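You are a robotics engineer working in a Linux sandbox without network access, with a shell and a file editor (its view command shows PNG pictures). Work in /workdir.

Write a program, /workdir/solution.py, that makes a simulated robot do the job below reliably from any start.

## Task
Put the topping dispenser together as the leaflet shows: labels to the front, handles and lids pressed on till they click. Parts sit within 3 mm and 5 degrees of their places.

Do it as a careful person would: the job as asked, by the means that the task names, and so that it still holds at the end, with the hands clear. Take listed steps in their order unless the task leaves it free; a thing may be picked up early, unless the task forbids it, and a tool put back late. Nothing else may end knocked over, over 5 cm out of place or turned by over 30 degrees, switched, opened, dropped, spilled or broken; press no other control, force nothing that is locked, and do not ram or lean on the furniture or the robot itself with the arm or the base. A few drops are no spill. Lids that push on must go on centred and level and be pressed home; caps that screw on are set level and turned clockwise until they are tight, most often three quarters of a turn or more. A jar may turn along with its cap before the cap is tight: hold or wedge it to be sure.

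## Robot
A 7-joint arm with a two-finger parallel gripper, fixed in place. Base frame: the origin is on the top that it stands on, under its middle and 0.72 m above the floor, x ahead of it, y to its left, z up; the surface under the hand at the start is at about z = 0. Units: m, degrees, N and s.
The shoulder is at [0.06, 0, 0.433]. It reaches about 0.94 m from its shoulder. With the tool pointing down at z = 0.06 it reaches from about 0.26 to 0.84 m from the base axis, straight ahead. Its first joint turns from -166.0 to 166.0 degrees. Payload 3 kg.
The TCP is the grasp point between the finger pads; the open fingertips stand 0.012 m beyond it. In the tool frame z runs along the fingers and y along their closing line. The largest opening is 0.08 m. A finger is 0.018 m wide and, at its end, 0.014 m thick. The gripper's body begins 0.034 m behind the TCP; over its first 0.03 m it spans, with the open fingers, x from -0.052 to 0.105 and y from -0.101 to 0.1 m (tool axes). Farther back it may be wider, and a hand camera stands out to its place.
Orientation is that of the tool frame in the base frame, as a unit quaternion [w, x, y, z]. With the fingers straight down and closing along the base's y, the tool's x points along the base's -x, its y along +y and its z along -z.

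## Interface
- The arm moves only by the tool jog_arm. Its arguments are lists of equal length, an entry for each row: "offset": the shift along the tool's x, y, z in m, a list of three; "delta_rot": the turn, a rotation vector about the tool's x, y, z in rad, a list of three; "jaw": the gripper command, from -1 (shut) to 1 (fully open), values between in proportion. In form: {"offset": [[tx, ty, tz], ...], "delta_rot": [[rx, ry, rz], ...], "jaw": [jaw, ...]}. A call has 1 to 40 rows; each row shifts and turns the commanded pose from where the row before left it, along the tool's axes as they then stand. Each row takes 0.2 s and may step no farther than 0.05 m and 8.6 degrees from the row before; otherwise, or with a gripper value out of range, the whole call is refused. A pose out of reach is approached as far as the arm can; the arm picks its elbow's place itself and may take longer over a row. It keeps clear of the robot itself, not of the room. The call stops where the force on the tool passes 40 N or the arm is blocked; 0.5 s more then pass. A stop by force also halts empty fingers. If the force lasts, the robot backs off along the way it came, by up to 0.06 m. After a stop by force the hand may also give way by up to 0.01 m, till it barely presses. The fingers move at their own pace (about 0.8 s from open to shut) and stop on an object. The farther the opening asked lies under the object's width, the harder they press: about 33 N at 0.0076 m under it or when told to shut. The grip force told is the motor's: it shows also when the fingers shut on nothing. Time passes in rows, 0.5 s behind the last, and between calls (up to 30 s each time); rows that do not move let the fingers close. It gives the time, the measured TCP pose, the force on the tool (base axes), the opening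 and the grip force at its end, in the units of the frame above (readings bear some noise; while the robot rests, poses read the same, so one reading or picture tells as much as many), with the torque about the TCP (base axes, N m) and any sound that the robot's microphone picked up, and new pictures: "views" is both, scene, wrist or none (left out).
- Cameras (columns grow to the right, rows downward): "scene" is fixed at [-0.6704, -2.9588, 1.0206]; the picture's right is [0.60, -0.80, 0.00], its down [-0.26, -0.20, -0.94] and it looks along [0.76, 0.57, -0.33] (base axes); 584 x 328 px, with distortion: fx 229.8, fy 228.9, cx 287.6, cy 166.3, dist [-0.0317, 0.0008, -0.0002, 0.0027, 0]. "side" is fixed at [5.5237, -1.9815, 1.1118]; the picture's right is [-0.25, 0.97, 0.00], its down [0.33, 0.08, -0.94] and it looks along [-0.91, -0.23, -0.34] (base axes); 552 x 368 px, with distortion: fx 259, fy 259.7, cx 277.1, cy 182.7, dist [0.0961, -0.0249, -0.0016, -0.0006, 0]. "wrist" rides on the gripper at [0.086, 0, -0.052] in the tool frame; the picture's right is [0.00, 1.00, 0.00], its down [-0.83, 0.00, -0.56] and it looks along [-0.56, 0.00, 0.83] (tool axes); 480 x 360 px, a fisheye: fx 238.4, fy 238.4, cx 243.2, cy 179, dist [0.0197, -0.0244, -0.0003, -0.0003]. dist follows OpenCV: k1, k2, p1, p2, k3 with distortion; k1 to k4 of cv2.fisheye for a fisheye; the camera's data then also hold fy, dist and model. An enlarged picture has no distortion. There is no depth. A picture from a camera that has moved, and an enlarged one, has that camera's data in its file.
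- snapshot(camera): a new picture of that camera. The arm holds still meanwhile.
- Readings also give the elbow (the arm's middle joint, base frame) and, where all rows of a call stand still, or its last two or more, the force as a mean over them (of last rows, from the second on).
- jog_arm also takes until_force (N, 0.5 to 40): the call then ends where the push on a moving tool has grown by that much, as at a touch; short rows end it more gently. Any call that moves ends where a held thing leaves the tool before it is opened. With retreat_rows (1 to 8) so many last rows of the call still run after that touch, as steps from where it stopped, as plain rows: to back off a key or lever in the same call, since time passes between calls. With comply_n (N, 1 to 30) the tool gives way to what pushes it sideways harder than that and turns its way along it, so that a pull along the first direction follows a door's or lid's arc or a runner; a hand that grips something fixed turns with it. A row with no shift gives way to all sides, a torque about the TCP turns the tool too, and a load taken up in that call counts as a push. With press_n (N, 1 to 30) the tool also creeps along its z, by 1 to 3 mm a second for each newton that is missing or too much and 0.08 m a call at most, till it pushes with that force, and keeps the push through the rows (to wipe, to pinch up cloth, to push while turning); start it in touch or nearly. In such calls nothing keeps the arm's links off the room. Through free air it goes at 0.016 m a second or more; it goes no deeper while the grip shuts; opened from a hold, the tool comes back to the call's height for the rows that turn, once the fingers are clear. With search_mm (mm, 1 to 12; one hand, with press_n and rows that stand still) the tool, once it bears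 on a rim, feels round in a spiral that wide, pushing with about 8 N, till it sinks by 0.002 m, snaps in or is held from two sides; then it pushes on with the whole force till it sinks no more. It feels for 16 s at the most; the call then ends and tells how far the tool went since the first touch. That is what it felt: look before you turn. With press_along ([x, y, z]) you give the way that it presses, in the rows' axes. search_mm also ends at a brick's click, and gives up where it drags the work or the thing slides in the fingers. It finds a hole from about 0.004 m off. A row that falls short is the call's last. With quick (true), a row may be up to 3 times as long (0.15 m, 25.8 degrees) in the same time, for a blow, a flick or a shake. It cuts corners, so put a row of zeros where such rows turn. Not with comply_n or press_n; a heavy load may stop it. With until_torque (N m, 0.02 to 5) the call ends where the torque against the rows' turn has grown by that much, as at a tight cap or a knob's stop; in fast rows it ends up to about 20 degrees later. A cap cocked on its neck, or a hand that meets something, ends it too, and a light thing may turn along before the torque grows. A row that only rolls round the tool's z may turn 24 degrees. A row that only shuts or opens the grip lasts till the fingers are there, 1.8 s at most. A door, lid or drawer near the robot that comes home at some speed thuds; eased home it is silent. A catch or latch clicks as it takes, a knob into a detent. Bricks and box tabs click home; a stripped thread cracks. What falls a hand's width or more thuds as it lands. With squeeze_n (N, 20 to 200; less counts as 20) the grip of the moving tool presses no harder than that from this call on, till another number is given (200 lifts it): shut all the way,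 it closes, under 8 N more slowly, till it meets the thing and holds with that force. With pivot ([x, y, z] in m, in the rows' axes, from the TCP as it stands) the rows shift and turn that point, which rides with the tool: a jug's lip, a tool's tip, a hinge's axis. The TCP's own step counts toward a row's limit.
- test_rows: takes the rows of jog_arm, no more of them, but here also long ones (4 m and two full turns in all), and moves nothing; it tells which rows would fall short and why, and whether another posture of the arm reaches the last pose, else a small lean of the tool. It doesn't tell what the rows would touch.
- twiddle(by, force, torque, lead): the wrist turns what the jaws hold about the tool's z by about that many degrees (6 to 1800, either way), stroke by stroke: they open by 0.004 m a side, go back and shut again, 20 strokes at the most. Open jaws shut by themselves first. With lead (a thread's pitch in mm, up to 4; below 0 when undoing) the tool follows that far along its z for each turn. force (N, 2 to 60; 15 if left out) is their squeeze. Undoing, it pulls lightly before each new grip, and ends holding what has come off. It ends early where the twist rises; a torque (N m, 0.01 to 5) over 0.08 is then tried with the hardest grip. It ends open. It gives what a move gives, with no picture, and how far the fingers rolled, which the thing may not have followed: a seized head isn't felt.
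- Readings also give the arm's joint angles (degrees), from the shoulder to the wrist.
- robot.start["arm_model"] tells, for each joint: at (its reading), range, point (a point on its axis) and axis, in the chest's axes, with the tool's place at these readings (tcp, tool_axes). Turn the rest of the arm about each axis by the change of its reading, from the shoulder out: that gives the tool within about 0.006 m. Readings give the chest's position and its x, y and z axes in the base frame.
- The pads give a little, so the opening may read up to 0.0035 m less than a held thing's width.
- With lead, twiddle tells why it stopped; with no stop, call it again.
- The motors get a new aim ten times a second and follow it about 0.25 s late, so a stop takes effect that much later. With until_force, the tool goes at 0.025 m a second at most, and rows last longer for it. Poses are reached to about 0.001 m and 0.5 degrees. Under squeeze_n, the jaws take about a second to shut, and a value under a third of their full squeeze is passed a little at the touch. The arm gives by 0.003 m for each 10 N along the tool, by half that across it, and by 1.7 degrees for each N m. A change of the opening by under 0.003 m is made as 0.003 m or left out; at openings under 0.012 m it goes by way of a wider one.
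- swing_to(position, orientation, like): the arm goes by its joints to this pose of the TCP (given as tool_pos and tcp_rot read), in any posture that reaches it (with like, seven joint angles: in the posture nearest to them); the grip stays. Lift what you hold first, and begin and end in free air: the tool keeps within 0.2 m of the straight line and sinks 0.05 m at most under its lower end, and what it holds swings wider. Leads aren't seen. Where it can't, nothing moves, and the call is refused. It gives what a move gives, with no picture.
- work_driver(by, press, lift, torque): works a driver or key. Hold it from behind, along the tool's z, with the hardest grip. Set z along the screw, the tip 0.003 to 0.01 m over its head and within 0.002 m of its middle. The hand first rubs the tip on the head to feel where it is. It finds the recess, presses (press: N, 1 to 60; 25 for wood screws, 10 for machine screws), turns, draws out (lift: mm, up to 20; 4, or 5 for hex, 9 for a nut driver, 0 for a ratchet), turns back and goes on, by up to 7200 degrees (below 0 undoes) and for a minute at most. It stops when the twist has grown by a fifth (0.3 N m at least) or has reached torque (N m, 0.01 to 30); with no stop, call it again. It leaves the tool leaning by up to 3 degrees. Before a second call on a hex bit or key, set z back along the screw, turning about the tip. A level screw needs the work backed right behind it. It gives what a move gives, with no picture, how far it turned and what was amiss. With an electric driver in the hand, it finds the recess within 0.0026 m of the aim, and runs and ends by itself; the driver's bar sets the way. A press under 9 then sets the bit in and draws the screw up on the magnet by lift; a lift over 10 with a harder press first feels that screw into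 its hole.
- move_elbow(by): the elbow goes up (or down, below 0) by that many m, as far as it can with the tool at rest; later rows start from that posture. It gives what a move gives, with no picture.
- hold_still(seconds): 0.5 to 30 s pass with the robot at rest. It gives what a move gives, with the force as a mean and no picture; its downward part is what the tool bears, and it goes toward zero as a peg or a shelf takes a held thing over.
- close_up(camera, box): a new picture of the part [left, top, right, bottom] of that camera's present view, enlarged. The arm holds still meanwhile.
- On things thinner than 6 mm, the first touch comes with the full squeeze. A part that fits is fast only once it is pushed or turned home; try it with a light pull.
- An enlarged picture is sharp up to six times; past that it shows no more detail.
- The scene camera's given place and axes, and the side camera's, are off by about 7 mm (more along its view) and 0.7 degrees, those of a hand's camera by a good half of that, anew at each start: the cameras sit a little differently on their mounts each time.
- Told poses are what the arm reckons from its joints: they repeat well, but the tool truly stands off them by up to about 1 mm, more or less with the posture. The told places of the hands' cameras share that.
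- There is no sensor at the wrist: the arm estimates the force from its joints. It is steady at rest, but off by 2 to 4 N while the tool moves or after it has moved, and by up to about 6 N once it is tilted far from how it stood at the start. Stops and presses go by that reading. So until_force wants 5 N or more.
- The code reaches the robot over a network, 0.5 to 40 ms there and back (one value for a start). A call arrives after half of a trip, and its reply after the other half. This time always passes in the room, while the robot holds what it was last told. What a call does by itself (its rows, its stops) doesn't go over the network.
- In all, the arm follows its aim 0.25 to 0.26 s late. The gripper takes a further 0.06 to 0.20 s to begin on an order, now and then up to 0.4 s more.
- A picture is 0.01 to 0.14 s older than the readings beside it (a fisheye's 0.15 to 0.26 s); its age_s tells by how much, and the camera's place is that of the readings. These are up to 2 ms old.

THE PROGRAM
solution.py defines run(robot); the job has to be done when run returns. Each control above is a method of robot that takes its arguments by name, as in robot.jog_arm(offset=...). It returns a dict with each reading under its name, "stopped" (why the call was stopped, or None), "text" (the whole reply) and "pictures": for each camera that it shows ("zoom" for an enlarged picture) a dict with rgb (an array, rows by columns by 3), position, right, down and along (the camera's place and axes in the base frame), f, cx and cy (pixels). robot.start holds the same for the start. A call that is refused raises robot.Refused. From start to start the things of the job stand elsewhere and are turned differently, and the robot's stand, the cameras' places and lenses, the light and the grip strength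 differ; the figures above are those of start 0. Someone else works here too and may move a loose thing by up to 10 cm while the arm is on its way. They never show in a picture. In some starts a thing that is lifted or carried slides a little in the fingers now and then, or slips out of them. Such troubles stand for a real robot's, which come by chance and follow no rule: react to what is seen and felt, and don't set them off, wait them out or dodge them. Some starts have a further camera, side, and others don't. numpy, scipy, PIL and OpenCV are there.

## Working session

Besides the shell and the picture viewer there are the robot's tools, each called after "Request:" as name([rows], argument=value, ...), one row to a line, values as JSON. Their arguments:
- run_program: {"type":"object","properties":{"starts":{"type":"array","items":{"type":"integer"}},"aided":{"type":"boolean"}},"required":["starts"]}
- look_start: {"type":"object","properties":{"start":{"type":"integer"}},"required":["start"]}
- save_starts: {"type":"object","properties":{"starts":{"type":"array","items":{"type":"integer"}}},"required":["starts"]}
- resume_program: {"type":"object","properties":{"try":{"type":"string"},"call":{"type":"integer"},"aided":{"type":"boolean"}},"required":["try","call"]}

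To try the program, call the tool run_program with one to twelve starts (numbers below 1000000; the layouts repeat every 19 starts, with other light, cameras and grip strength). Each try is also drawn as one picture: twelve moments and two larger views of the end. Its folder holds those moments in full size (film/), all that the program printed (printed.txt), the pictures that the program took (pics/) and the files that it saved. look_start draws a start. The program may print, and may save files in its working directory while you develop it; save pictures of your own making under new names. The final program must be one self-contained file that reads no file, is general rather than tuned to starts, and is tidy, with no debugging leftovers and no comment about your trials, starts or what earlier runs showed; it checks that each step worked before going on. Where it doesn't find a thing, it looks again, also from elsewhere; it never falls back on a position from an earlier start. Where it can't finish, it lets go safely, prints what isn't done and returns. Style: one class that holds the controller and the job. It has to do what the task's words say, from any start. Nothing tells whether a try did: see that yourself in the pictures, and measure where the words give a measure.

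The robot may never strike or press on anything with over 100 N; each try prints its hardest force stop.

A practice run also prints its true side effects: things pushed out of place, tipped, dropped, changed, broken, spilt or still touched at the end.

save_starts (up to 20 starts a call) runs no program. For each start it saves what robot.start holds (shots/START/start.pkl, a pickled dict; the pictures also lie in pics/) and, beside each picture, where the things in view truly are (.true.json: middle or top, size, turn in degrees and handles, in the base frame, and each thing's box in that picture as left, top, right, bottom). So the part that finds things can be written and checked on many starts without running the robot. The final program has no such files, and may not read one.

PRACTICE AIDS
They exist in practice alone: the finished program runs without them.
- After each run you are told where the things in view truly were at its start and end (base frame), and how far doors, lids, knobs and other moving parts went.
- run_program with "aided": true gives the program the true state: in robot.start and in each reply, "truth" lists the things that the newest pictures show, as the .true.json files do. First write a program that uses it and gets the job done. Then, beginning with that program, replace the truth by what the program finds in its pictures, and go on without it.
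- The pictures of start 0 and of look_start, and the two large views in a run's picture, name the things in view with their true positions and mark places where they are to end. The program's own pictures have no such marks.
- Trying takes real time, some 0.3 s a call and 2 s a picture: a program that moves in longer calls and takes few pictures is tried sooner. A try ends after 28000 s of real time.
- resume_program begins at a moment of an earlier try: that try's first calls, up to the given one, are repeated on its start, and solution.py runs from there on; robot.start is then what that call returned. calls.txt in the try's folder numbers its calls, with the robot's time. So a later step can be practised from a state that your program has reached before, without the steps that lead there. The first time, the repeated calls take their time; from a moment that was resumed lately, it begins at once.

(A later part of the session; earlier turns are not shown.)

Request:
run_program(starts=[1], aided=true)

```text
start 1: the program ran to its end; ended at 29 s after 15 calls; force stops 0; side effects: none; picture: runs/015_start1/film.png
truly, at the start (base frame, m): dispenser stand middle [0.273, -0.189, 0.053], turned 138.0 degrees; chute middle [0.376, -0.079, 0.042], turned -3.0 degrees; paddle wheel middle [0.305, -0.395, 0.018], turned 88.0 degrees; green hopper middle [0.519, -0.067, 0.048], turned 102.0 degrees; chute middle [0.444, -0.023, 0.042], turned 133.0 degrees; paddle wheel middle [0.564, -0.146, 0.018], turned 134.0 degrees; orange hopper middle [0.084, -0.263, 0.048], turned -92.0 degrees; dispenser handle middle [0.467, -0.161, 0.01], turned 125.0 degrees; hopper lid middle [0.212, -0.337, 0.013], turned 60.0 degrees; dispenser handle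 middle [0.468, -0.251, 0.01], turned 44.0 degrees; hopper lid middle [0.647, 0.069, 0.013], turned 37.0 degrees
truly, at the end (base frame, m): dispenser stand middle [0.273, -0.189, 0.053], turned 138.0 degrees; chute middle [0.376, -0.079, 0.042], turned -3.0 degrees; paddle wheel middle [0.305, -0.395, 0.018], turned 88.0 degrees; green hopper middle [0.519, -0.067, 0.048], turned 102.0 degrees; chute middle [0.444, -0.023, 0.042], turned 133.0 degrees; paddle wheel middle [0.564, -0.146, 0.018], turned 134.0 degrees; orange hopper middle [0.084, -0.263, 0.048], turned -92.0 degrees; dispenser handle middle [0.467, -0.161, 0.01], turned 125.0 degrees; dispenser handle middle [0.468, -0.251, 0.01], turned 44.0 degrees; hopper lid middle [0.647, 0.069, 0.013], turned 37.0 degrees; leaflet middle [0.36, 0.241, 0.133], turned 59.0 degrees; apple juice pack middle [0.665, 0.247, 0.016], turned 129.0 degrees
[[-164.0, 164.0], [-99.0, 99.0], [-164.0, 164.0], [6.0, 174.0], [-164.0, 164.0], [-33.0, 179.0], [-209.0, 119.0]]
[0.4, -42, 0.34, 0] True [0.001 0.234] [-42.1, -18.0, 0.0, 152.8, 0.1, 45.0, -0.1] [0.0459, 0.0128, 0.7591] None
TEST [0.23, -42, 0.34, 0] {'stopped': None, 'text': 'every row is in reach'} ['stopped', 'text', 'every row is in reach', 'truth', 'pictures']
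[0.3, -42, 0.34, 0] True [0.    0.367] [-41.8, -38.9, -0.3, 168.9, -0.2, 50.4, 0.1] [-0.0402, 0.0889, 0.7311] None
[0.26, -42, 0.34, 0] True [0.001 0.356] [-69.2, -56.9, 33.0, 173.8, 31.3, 62.0, -23.4] [0.0211, 0.228, 0.663] None
[0.23, -42, 0.34, 0] True [0.001 0.236] [-93.1, -89.6, 56.2, 173.7, 56.3, 93.2, -45.9] [0.1461, 0.3109, 0.481] None
[0.23, -42, 0.25, 0] True [0.076 0.348] [-98.0, -98.8, 63.3, 173.8, 64.0, 101.6, -50.5] [0.178, 0.3039, 0.4218] None
[0.23, -42, 0.16, 0] True [0.163 0.348] [-97.8, -98.5, 64.1, 174.0, 64.8, 101.1, -50.4] [0.1769, 0.305, 0.422] None
[0.23, -42, 0.2, 90] True [ 0.118 86.177] [-98.2, -98.7, 65.6, 173.7, 66.0, 101.5, -54.3] [0.18, 0.3031, 0.4191] None
[0.4, -42, 0.3, 0] True [0.001 0.262] [-123.6, -74.3, 79.1, 148.0, 72.5, 82.6, -49.9] [0.2939, 0.205, 0.5331] None
[0.4, -42, 0.3, 0] True [0.001 0.186] [-123.1, -74.5, 78.9, 148.2, 72.6, 82.4, -49.6] [0.2921, 0.2071, 0.5331] None
[0.27, -30, 0.2, 100] True [0.001 0.307] [-90.7, -67.3, 92.1, 171.4, 88.7, 67.1, -151.3] [0.146, 0.2919, 0.5521] None
TEST [0.27, -30, 0.2, 210] {'stopped': None, 'text': 'would fall short: row 14, 15, 16, 17 (row 14: joint 4, 7 at its end (1 is at the shoulder); short by 0.002 m and 4.0 degrees; another posture of the arm reaches the last pose)'} ['stopped', 'text', 'would fall short', 'truth', 'pictures']
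[0.19, -70, 0.16, 0] True [  0.137 108.645] [-97.1, -63.9, 93.4, 173.9, 90.4, 63.8, -129.1] [0.1772, 0.274, 0.5679] None
[0.45, -20, 0.3, 0] True [0.002 0.474] [-109.2, -70.1, 83.0, 138.9, 71.2, 79.9, -47.5] [0.2343, 0.2509, 0.55] None
[0.45, 0, 0.3, 0] True [0.001 0.324] [-88.7, -71.6, 82.5, 139.5, 72.3, 80.4, -48.1] [0.1348, 0.2981, 0.543] None
```

```bash
cd /workdir; ls; ls src dev; wc -l src/*.py; cat src/a_head.py src/b_init.py src/c_geom.py
```

```text
dev
pics
runs
shots
solution.py
src
start0
dev:
aid.py
base.py
build.py
cal.py
collect.py
dims.py
ds.py
e1.py
e2.py
e3.py
e4.py
meas.py
meas2.py
mounts.pkl
mounts_true.pkl
off.py
pk.py
sheet.py
t1.py
t10.py
t11.py
t2.py
t3.py
t4.py
t5.py
t6.py
t7.py
t8.py
t9.py
v1.py
x1.py

src:
a_head.py
b_init.py
c_geom.py
d_shapes.py
e_fit.py
f_find.py
g_plan.py
   45 src/a_head.py
   25 src/b_init.py
  188 src/c_geom.py
  107 src/d_shapes.py
  111 src/e_fit.py
  142 src/f_find.py
  191 src/g_plan.py
  809 total
"""Assembles the topping dispenser with one arm and its wrist camera."""
import itertools
from types import SimpleNamespace

import cv2
import numpy as np
from scipy import ndimage
from scipy.spatial import ConvexHull
from scipy.spatial.transform import Rotation

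MM = 0.001


class DispenserJob:
    """Controller and job. Poses are 4x4 matrices in the base frame, in metres and degrees."""

    CELL = 0.004
    DOWN = np.diag([-1.0, 1.0, -1.0, 1.0])
    LENS = np.array([[0.0, -0.8270, -0.5622, 0.086],
                     [1.0, 0.0, 0.0, 0.0],
                     [0.0, -0.5622, 0.8270, -0.052],
                     [0.0, 0.0, 0.0, 1.0]])

    # Boxes round each kind of thing: x, y and z limits in mm, and a turn about x in degrees.
    BOUNDS = {
        "stand": [(-105, 105, -40, 63, 0, 105, 0), (-105, 105, -63, 63, 0, 9, 0)],
        "leaflet": [(-212, 212, -86, -76, -48, 260, -30), (-212, 212, 0, 97, 0, 160, 0)],
        "robot": [(-200, 70, -115, 115, 0, 100, 0), (-110, 90, -90, 90, 100, 520, 0)],
        "chute": [(-28, 28, -28, 28, 28, 84, 0), (-22, 22, -22, 22, 0, 28, 0)],
        "wheel": [(-20, 20, -16, 30, -18, 18, 0), (-6, 6, -39, 39, -6, 6, 0)],
        "handle": [(-16, 16, -10, 10, -16, 16, 0)],
        "hopper": [(-28, 28, -28, 28, 0, 95, 0)],
        "lid": [(-28, 28, -28, 28, 0, 10, 0), (-9, 9, -9, 9, 10, 26, 0)],
    }
    # For each part, in the leaflet's order: what it goes onto, its place there (mm), the way in, how
    # far it goes in (mm), and the axis and step (degrees) of the turns that leave it the same.
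    PARTS = {
        "chute": SimpleNamespace(onto="stand", place=(0, 2.65, 77), way=(0, 0, -1), depth=28, twins=("z", 180)),
        "wheel": SimpleNamespace(onto="chute", place=(0, -7, 53), way=(0, 0, -1), depth=49, twins=("y", 60)),
        "handle": SimpleNamespace(onto="wheel", place=(0, -36.3, 0), way=(0, 1, 0), depth=13, twins=("y", 360)),
        "hopper": SimpleNamespace(onto="chute", place=(0, 0, 74), way=(0, 0, -1), depth=10, twins=("z", 360)),
        "lid": SimpleNamespace(onto="hopper", place=(0, 0, 88.5), way=(0, 0, -1), depth=6.5, twins=("z", 90)),
    }
    WANTED = [("chute", "black")] * 2 + [("hopper", "green"), ("hopper", "orange")] + [
        ("wheel", "red"), ("lid", "black"), ("handle", "white")] * 2
    def __init__(self, robot):
        self.robot = robot
        self.heard = ""
        self.jaw = 1.0
        self.note(robot.start)
        arm = robot.start["arm_model"]
        chest = np.array(robot.start["chest position"])
        self.joint_points = np.array(arm["point"]) + chest
        self.joint_axes = np.array(arm["axis"]) / np.linalg.norm(arm["axis"], axis=1, keepdims=True)
        self.joint_zero = np.radians(arm["at"])
        self.joint_range = np.radians(arm["range"])
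        self.tool_zero = self.tool.copy()
        self.shoulder = self.joint_points[1]
        self.wide = self.read_picture(robot.start["pictures"]["wrist"])
        self.mount = np.eye(4)

        self.shapes = self.make_shapes()
        self.stand = None
        self.things = [self.thing("robot", None, self.shift(*self.shoulder[:2]))]
        self.held = None
        self.grip = None

    @staticmethod
    def thing(kind, colour, pose):
        return SimpleNamespace(kind=kind, colour=colour, pose=pose, slot=None)
    # ------------------------------------------------------------------ poses

    @staticmethod
    def shift(x=0.0, y=0.0, z=0.0):
        pose = np.eye(4)
        pose[:3, 3] = x, y, z
        return pose

    @staticmethod
    def turn(axis, degrees):
        pose = np.eye(4)
        pose[:3, :3] = Rotation.from_euler(axis, degrees, degrees=True).as_matrix()
        return pose

    @staticmethod
    def screw(step):
        """The pose given by a shift and a rotation vector."""
        pose = np.eye(4)
        pose[:3, :3] = Rotation.from_rotvec(step[3:]).as_matrix()
        pose[:3, 3] = step[:3]
        return pose

    @staticmethod
    def between(a, b):
        """The shift and rotation vector that lead from a to b, in the axes of a."""
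        step = np.linalg.solve(a, b)
        return np.r_[step[:3, 3], Rotation.from_matrix(step[:3, :3]).as_rotvec()]

    @classmethod
    def gap(cls, a, b):
        """Distance and angle between two poses."""
        step = cls.between(a, b)
        return np.linalg.norm(step[:3]), np.degrees(np.linalg.norm(step[3:]))

    @staticmethod
    def apply(pose, points):
        return points @ pose[:3, :3].T + pose[:3, 3]

    def tool_pose(self, place, yaw, tilt=0.0):
        """Fingers down, the camera looking toward yaw; a positive tilt lifts the camera's side."""
        return self.shift(*place) @ self.turn("z", yaw) @ self.DOWN @ self.turn("y", tilt)

    def to_polar(self, pose):
        """Radius, bearing and height about the first joint, the wrist's twist and its lean."""
        x, y = pose[:2, 3] - self.shoulder[:2]
        bearing = np.degrees(np.arctan2(y, x))
        upright = Rotation.from_matrix((pose @ self.DOWN)[:3, :3])
        quat = upright.as_quat()
        yaw = np.degrees(2 * np.arctan2(quat[2], quat[3]))
        lean = (Rotation.from_euler("z", -yaw, degrees=True) * upright).as_rotvec(degrees=True)
        twist = (yaw - bearing + 135) % 360 - 135
        return np.array([np.hypot(x, y), bearing, pose[2, 3], twist, lean[0], lean[1]])

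    def from_polar(self, polar):
        radius, bearing, height, twist, lean_x, lean_y = polar
        lean = self.screw(np.radians([0, 0, 0, lean_x, lean_y, 0]))
        return (self.shift(*self.shoulder[:2], height) @ self.turn("z", bearing)
                @ self.shift(radius) @ self.turn("z", twist) @ lean @ self.DOWN)

    # ------------------------------------------------------------- kinematics

    def forward(self, angles):
        """Tool poses, joint points and joint axes for rows of joint angles in radians."""
        frame = np.tile(np.eye(4), (len(angles), 1, 1))
        points, axes = [], []
        for point, axis, change in zip(self.joint_points, self.joint_axes,
                                       (angles - self.joint_zero).T):
            points.append(frame[:, :3, :3] @ point + frame[:, :3, 3])
            axes.append(frame[:, :3, :3] @ axis)
            joint = np.tile(np.eye(4), (len(angles), 1, 1))
            joint[:, :3, :3] = Rotation.from_rotvec(change[:, None] * axis).as_matrix()
            joint[:, :3, 3] = point - joint[:, :3, :3] @ point
            frame = frame @ joint
        return frame @ self.tool_zero, np.stack(points, 1), np.stack(axes, 1)

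    def postures(self, poses):
        """Elbow-up joint points and axes for the poses, and the room left to the limits (degrees)."""
        poses = np.array(poses)
        polar = np.array([self.to_polar(pose) for pose in poses])
        angles = np.radians(np.tile([0.0, 15, 0, 125, 0, 40, 0], (len(poses), 1)))
        angles[:, 0] = np.radians(polar[:, 1])
        angles[:, 6] = -np.radians(polar[:, 3])
        low, high = self.joint_range.T
        for index in range(50):
            tool, points, axes = self.forward(angles)
            turn = poses[:, :3, :3] @ tool[:, :3, :3].transpose(0, 2, 1)
            error = np.c_[poses[:, :3, 3] - tool[:, :3, 3],
                          0.3 * Rotation.from_matrix(turn).as_rotvec()]
            jacobian = np.concatenate([np.cross(axes, tool[:, None, :3, 3] - points), 0.3 * axes], 2)
            inverse = jacobian @ np.linalg.inv(jacobian.transpose(0, 2, 1) @ jacobian + 4e-4 * np.eye(6))
            ease = -0.2 * angles * [0, 0, 1, 0, 0.5, 0, 0] * (index < 40)
            error -= np.einsum("nij,ni->nj", jacobian, ease)
            step = np.einsum("nij,nj->ni", inverse, error) + ease
            angles = np.clip(angles + np.clip(step, -0.25, 0.25), low, high)
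        room = np.degrees(np.minimum(angles - low, high - angles)) * [1, 1, 1, 2, 1, 1, 0.5]
        room = np.minimum(room.min(1), np.degrees(angles[:, 3]) - 35)
        reached = np.linalg.norm(error, axis=1) < MM
        return points, axes, np.where(reached, room, -1.0)

    # ----------------------------------------------------------------- motion

    def note(self, reply):
        """Takes in the readings of a reply."""
        w, x, y, z = reply["tcp_rot"]
        self.reading = reply
        self.tool = self.shift(*reply["tool_pos"])
        self.tool[:3, :3] = Rotation.from_quat([x, y, z, w]).as_matrix()
        self.force = np.array(reply.get("mean force", reply["wrist_force"]))
        self.heard += str(reply.get("heard", ""))

    def jog(self, path, rest=0, **options):
        """Runs through the poses and then rests for some rows. False if the arm was stopped."""
        path = [self.tool, *path]
        rows = [self.between(a, b) for a, b in zip(path, path[1:])] + [np.zeros(6)] * rest
        for first in range(0, len(rows), 40):
            batch = np.array(rows[first:first + 40])
            self.note(self.robot.jog_arm(offset=batch[:, :3].tolist(), delta_rot=batch[:, 3:].tolist(),
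                                         jaw=[self.jaw] * len(batch), **options))
            if self.reading["stopped"]:
                return False
        return True

    def line(self, start, goal, step=0.02):
        distance, angle = self.gap(start, goal)
        count = int(max(distance / step, angle / 6)) + 1
        whole = self.between(start, goal)
        return [start @ self.screw(whole * (index + 1) / count) for index in range(count)]

    def arc(self, start, goal):
        """A path round the base that starts and ends gently."""
        a, b = self.to_polar(start), self.to_polar(goal)
        span = np.abs(b - a)
        length = np.linalg.norm([span[0], np.radians(span[1]) * max(a[0], b[0]), span[2]])
        angle = np.linalg.norm([abs(b[1] + b[3] - a[1] - a[3]), span[4], span[5]])
        count = int(1.6 * max(length / 0.045, angle / 8, span[3] / 12)) + 1
        shares = 0.5 - 0.5 * np.cos(np.pi * np.arange(1, count + 1) / count)
        return [self.from_polar(a + (b - a) * share) for share in shares]

    def settle(self, goal, within=0.3 * MM):
        """Steps to the goal until the readings agree with it."""
        for _ in range(4):
            distance, angle = self.gap(self.tool, goal)
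            if distance < within and angle < 0.15 + within * 200:
                return True
            if not self.jog(self.line(self.tool, goal), rest=3):
                return False
        return self.gap(self.tool, goal)[0] < within + MM

    def set_jaw(self, opening):
        """Opens or shuts the fingers to an opening in metres."""
        self.jaw = float(np.clip(opening / 0.04 - 1, -1, 1))
        self.jog([], rest=4)

    # --------------------------------------------------------------- pictures

    def read_picture(self, picture):
        pose = self.shift(*picture["position"])
        axes = np.column_stack([picture["right"], picture["down"], picture["along"]])
        pose[:3, :3] = Rotation.from_matrix(axes).as_matrix()
        return SimpleNamespace(rgb=picture["rgb"], told=pose, f=picture["f"],
                               centre=np.array([picture["cx"], picture["cy"]]) - 0.5,
                               dist=picture["dist"] if picture.get("model") == "fisheye" else None,
                               tool=self.tool.copy(), opening=self.reading["grip_width"])

    def snapshot(self):
        return self.read_picture(self.robot.snapshot(camera="wrist")["pictures"]["wrist"])

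    def close_up(self, points):
        """An enlarged picture that holds the points."""
        wide = SimpleNamespace(**{**vars(self.wide), "told": self.tool @ self.LENS})
        pixels = self.project(wide, points)
        size = np.array(self.wide.rgb.shape[1::-1])
        low, high = np.clip(pixels.min(0), 0, size), np.clip(pixels.max(0), 0, size)
        half = np.clip((high - low) / 2, 38, 150)
        middle = np.clip((low + high) / 2, half, size - half)
        box = [int(value) for value in (*(middle - half), *(middle + half))]
        return self.read_picture(self.robot.close_up(camera="wrist", box=box)["pictures"]["zoom"])

    def project(self, view, points):
        camera = view.told @ self.mount
        local = (points - camera[:3, 3]) @ camera[:3, :3]
        if view.dist is None:
            return view.centre + view.f * local[..., :2] / np.maximum(local[..., 2:], 1e-3)
        radius = np.linalg.norm(local[..., :2], axis=-1, keepdims=True) + 1e-9
        angle = np.minimum(np.arctan2(radius, local[..., 2:]), 1.4)
        bent = angle * np.polyval([*view.dist[::-1], 1], angle ** 2)
        return view.centre + view.f * bent * local[..., :2] / radius
```

```bash
cd /workdir; cat src/d_shapes.py src/e_fit.py
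```

```text
    # ----------------------------------------------------------------- shapes

    @staticmethod
    def block(xs, ys, zs):
        return np.array(list(itertools.product(xs, ys, zs)), float)

    @staticmethod
    def lathe(profile, axis=2, sides=24, at=(0, 0, 0)):
        """Corners of a round solid with the profile [(place along the axis, radius), ...]."""
        angles = np.arange(sides) * 2 * np.pi / sides
        rings = np.array([[radius * np.cos(angle), radius * np.sin(angle), place]
                          for place, radius in profile for angle in angles])
        return np.roll(rings, axis + 1, 1) + at

    @classmethod
    def tube(cls, outer, inner, zs):
        """The four walls of a square tube."""
        walls = [cls.block(xs, (-outer, outer), zs) for xs in ((-outer, -inner), (inner, outer))]
        return walls + [cls.block((-inner, inner), ys, zs) for ys in ((-outer, -inner), (inner, outer))]

    @staticmethod
    def make_shape(solids, spacing):
        """Faces and edge samples of a union of convex solids whose corners are given in mm."""
        hulls = [ConvexHull(corners * MM) for corners in solids]
        faces = [np.unique(hull.equations.round(7), axis=0) for hull in hulls]
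        rows = []
        for hull in hulls:
            for facet, corner in np.argwhere(hull.neighbors > np.arange(hull.nsimplex)[:, None]):
                normals = hull.equations[[facet, hull.neighbors[facet, corner]], :3]
                a, b = hull.points[np.delete(hull.simplices[facet], corner)]
                length = np.linalg.norm(b - a)
                count = max(1, round(length / (spacing * MM)))
                if normals[0] @ normals[1] < 0.9999:
                    rows += [[*(a + (b - a) * (index + 0.5) / count), *((b - a) / length),
                              *normals.ravel(), length / count] for index in range(count)]
        rows = np.array(rows)
        for shares in ((1, 1), (1, -0.6), (-0.6, 1)):
            probes = rows[:, :3] + 0.1 * MM * (shares[0] * rows[:, 6:9] + shares[1] * rows[:, 9:12])
            buried = [(probes @ face[:, :3].T + face[:, 3]).max(1) < -1e-6 for face in faces]
            rows = rows[~np.any(buried, 0)]
        corners = np.vstack(solids) * MM
        return SimpleNamespace(faces=faces, points=rows[:, :3], tangents=rows[:, 3:6],
                               normals=rows[:, 6:12].reshape(-1, 2, 3), lengths=rows[:, 12],
                               corners=corners[ConvexHull(corners).vertices],
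                               middle=(corners.min(0) + corners.max(0)) / 2)

    def make_shapes(self):
        """The things, turned as in the finished dispenser, whose front is toward -y."""
        block, lathe, tube = self.block, self.lathe, self.tube
        plate = (97.3, 104.5)
        stand = [block((-105, 105), (-63, 63), (0.8, 8)), block((-105, 105), (55, 63), (8, 97.3)),
                 block((-105, 105), (-37.5, -19.8), plate), block((-105, 105), (25.1, 63), plate)]
        stand += [block(xs, (-19.8, 25.1), plate) for xs in ((-105, -72.5), (-27.5, 27.5), (72.5, 105))]
        stand += [block((x - 30, x + 30), (-39.7, -37.5), (82.3, 104.5)) for x in (-50, 50)]
        stand += [lathe([(8, 36), (9, 36)], sides=48, at=(x, -5, 0)) for x in (-50, 50)]
        chute = tube(28, 25, (29, 49)) + [block(xs, (-28, 28), (49, 83.8)) for xs in ((-28, -25), (25, 28))]
        chute += [np.array([[sx * x, sy * y, z] for y in (25, 28) for x, z in
                            ((25, 49), (4.4, 49), (4.4, 80.8), (7.2, 83.8), (25, 83.8))])
                  for sx in (-1, 1) for sy in (-1, 1)]
        chute += [np.vstack([block((-22, 22), (-22, 22), (18, 28)), block((-16, 16), (-16, 16), [0])]),
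                  block((-28, 28), (-28, 28), (28, 29))]
        vane = block((0, 20), (-15.6, 29.5), (-0.8, 0.8))
        wheel = [self.apply(self.turn("y", angle), vane) for angle in range(0, 360, 60)]
        wheel += [lathe(profile, 1, 16) for profile in (
            [(-39, 3), (-38, 4), (38, 4), (39, 3)], [(-26.1, 6.5), (-23.2, 6.5)], [(-15.6, 7), (29.5, 7)])]
        hopper = tube(28, 25, (11, 95)) + [block((-24.8, 24.8), (-24.8, 24.8), (0, 10)),
                                           block((-28, 28), (-28, 28), (10, 11))]
        lid = [block((-28, 28), (-28, 28), (7.2, 9.8)), block((-24.8, 24.8), (-24.8, 24.8), (0, 7.2)),
               lathe([(9.8, 9), (23.8, 9), (25.7, 7.1)])]
        handle = [lathe([(-9.9, 14), (-8, 16.1), (9.9, 16.1)], 1, 32)]
        leaflet = [np.vstack([block((-210, 210), (-96, -94), [0]), block((-210, 210), (56, 58), [265])])]
        return {"leaflet": self.make_shape(leaflet, 10),
                "stand": self.make_shape(stand, 6), "chute": self.make_shape(chute, 3),
                "wheel": self.make_shape(wheel, 3), "hopper": self.make_shape(hopper, 3),
                "lid": self.make_shape(lid, 3), "handle": self.make_shape(handle, 4)}

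    def blocked(self, shape, pose, points, eye):
        """Which of the points the shape hides from the eye."""
        back = np.linalg.inv(pose)
        points, eye = self.apply(back, points), self.apply(back, eye)
        hidden = np.zeros(len(points), bool)
        for face in shape.faces:
            near = points @ face[:, :3].T + face[:, 3] + 0.05 * MM
            far = face[:, :3] @ eye + face[:, 3] + 0.05 * MM
            share = near / np.where(near == far, 1e-12, near - far)
            enter = np.where(near > 0, np.where(far > 0, 2, share), 0).max(1)
            hidden |= enter < np.where(far > 0, share, 1).min(1, where=near <= 0, initial=1)
        return hidden

    @staticmethod
    def hand_boxes(opening):
        """The hand as boxes (x, y and z limits in mm, tool frame); the first six are its fingers."""
        gap = opening / MM / 2
        fingers = [((-half, half), sorted((side * gap, side * (gap + thick))), zs) for side in (-1, 1)
                   for half, thick, zs in ((9.5, 15, (-9, 12)), (11, 22, (-20, -9)), (12, 27, (-34, -20)))]
        return np.array(fingers + [
            ((-22, 22), (-101, 101), (-60, -34)), ((-32, 32), (-101, 101), (-110, -55)),
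            ((-52, -28), (-25, 25), (-85, -40)), ((-48, 48), (-48, 48), (-260, -110)),
            ((30, 90), (-15, 15), (-110, -60)), ((68, 105), (-22, 22), (-75, -34))], float)

    def hand(self, view):
        """The fingers and the hand's body as a screen in the view."""
        if not hasattr(view, "hand"):
            solids = [self.block(*box) for box in self.hand_boxes(view.opening)[:8]]
            view.hand = [(self.make_shape(solids, 100), view.tool)]
        return view.hand

    # ------------------------------------------------------------ model fitting

    def eye(self, view):
        return (view.told @ self.mount)[:3, 3]

    @staticmethod
    def in_frame(view, pixels, border=3):
        inside = ((pixels > border) & (pixels < np.array(view.rgb.shape[1::-1]) - border - 1)).all(-1)
        return inside if view.dist is None else inside & (np.linalg.norm(pixels - view.centre, axis=-1) < 1.1 * view.f)

    @staticmethod
    def sample(image, pixels):
        flat = np.asarray(pixels, np.float32).reshape(len(pixels), -1, 2)
        values = cv2.remap(image, flat, None, cv2.INTER_LINEAR, borderMode=cv2.BORDER_REPLICATE)
        return values.reshape(pixels.shape[:-1] + image.shape[2:])

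    @staticmethod
    def tones(view):
        """The picture, smoothed and with its dark tones lifted."""
        if not hasattr(view, "tones"):
            view.tones = cv2.GaussianBlur((view.rgb.astype(np.float32) / 255 + 0.02) ** 0.7, (0, 0), 0.8)
        return view.tones

    def hidden(self, view, points, screens):
        """Which of the points lie outside the picture or behind one of the (shape, pose) screens."""
        hidden = ~self.in_frame(view, self.project(view, points))
        for shape, pose in screens:
            hidden[~hidden] = self.blocked(shape, pose, points[~hidden], self.eye(view))
        return hidden

    def edges(self, view, shape, pose, screens=()):
        """The edge samples in view: their indices, their normals in the picture and their weights."""
        eye = self.apply(np.linalg.inv(pose), self.eye(view))
        rays = eye - shape.points
        rays /= np.linalg.norm(rays, axis=1, keepdims=True)
        facing = np.einsum("nkj,nj->nk", shape.normals, rays)
        outline = (facing > 0).sum(1) == 1
        crease = (facing > 0.1).all(1) & (np.prod(shape.normals, 1).sum(1) < 0.8)
        index = np.flatnonzero(outline | crease)
        index = index[~self.hidden(view, self.apply(pose, shape.points[index]), [(shape, pose), *screens])]
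        ends = [self.project(view, self.apply(pose, shape.points[index] + way * shape.tangents[index]))
                for way in (-MM / 2, MM / 2)]
        along = ends[1] - ends[0]
        scale = np.linalg.norm(along, axis=1) + 1e-9
        weights = shape.lengths[index] / MM * scale * np.where(outline[index], 1, 0.5)
        return index, along[:, ::-1] * [1, -1] / scale[:, None], weights

    def find_edges(self, view, pixels, normals, reach):
        """For each pixel, how far along its normal the picture has an edge, and how clear that is."""
        steps = np.arange(-np.ceil(1.5 * reach) - 2, np.ceil(1.5 * reach) + 3)
        line = pixels[:, None] + steps[:, None] * normals[:, None]
        side = (normals[:, ::-1] * [1, -1])[:, None]
        profile = sum(self.sample(self.tones(view), line + way * side) for way in (-2, 0, 2)) / 3
        slope = np.linalg.norm(profile[:, 2:] - profile[:, :-2], axis=2)
        before, middle, after = slope[:, :-2], slope[:, 1:-1], slope[:, 2:]
        places = steps[2:-2] + 0.5 * (before - after) / np.minimum(before - 2 * middle + after, -1e-9)
        clarity = np.where((middle >= before) & (middle > after), middle ** 2 / (middle ** 2 + 0.04 ** 2), 0)
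        best = np.argmax(clarity * middle ** 0.25 * np.exp(-0.5 * np.minimum((places / reach) ** 2, 50)), 1)
        rows = np.arange(len(pixels))
        return np.where(clarity[rows, best] > 0, places[rows, best], 0), clarity[rows, best]

    def fit(self, shape, pose, views, spread, screens=(), reach=(8, 5, 3, 2, 1.5, 1.5), axes=None,
            mount_spread=None, start=None):
        """Fits the pose to the edges in the views; returns it and the share of its edges that agree.

        spread tells how far it may shift (mm) and turn (degrees) about its middle in the given axes.
        With mount_spread, the camera's place on the hand is fitted too.
        """
        frame = self.shift(*self.apply(pose, shape.middle))
        frame[:3, :3] = np.eye(3) if axes is None else axes[:3, :3]
        local, mount = np.linalg.solve(frame, pose), self.mount
        units = np.tile(np.repeat([MM, np.radians(1)], 3), 2)
        spread = np.r_[spread, np.zeros(6) if mount_spread is None else mount_spread] * units
        free = np.flatnonzero(spread)

        def place(state):
            self.mount = mount @ self.screw(state[6:])
            return frame @ self.screw(state[:6]) @ local

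        def pixels(state, view, index):
            return self.project(view, self.apply(place(state), shape.points[index]))

        state, agree, total = np.zeros(12), 0.0, 0.0
        if start is not None:
            state[free] = self.between(frame, start @ np.linalg.inv(local))[free]
        for width in reach:
            slopes, misses, weights, agree, total = [], [], [], 0.0, 0.0
            for view in views:
                index, normals, weight = self.edges(view, shape, place(state), [*screens, *self.hand(view)])
                if len(index) == 0:
                    continue
                base = pixels(state, view, index)
                miss, clarity = self.find_edges(view, base, normals, width)
                slopes.append(np.stack([((pixels(state + 1e-5 * np.eye(12)[k], view, index) - base) * normals).sum(1)
                                        for k in free], 1) / 1e-5)
                misses.append(miss)
                pixel = np.linalg.norm(frame[:3, 3] - self.eye(view)) / view.f / MM
                weights.append(weight * clarity * (0.1 if mount_spread is None else min(1, 300 * pixel ** 2 / weight.sum())))
                agree += weight @ (clarity / (1 + (miss / 1.4) ** 4))
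                total += weight.sum()
            if not slopes:
                break
            slope, miss, weight = np.vstack(slopes), np.concatenate(misses), np.concatenate(weights)
            step = np.zeros(len(free))
            for _ in range(4):
                robust = weight / (1 + ((miss - slope @ step) / (0.4 * width)) ** 2) ** 2 / (0.4 * width) ** 2
                step = np.linalg.solve(slope.T * robust @ slope + np.diag(spread[free] ** -2.0),
                                       slope.T * robust @ miss - state[free] / spread[free] ** 2)
            state[free] += step
        return place(state), agree / max(total, 1e-9)
```

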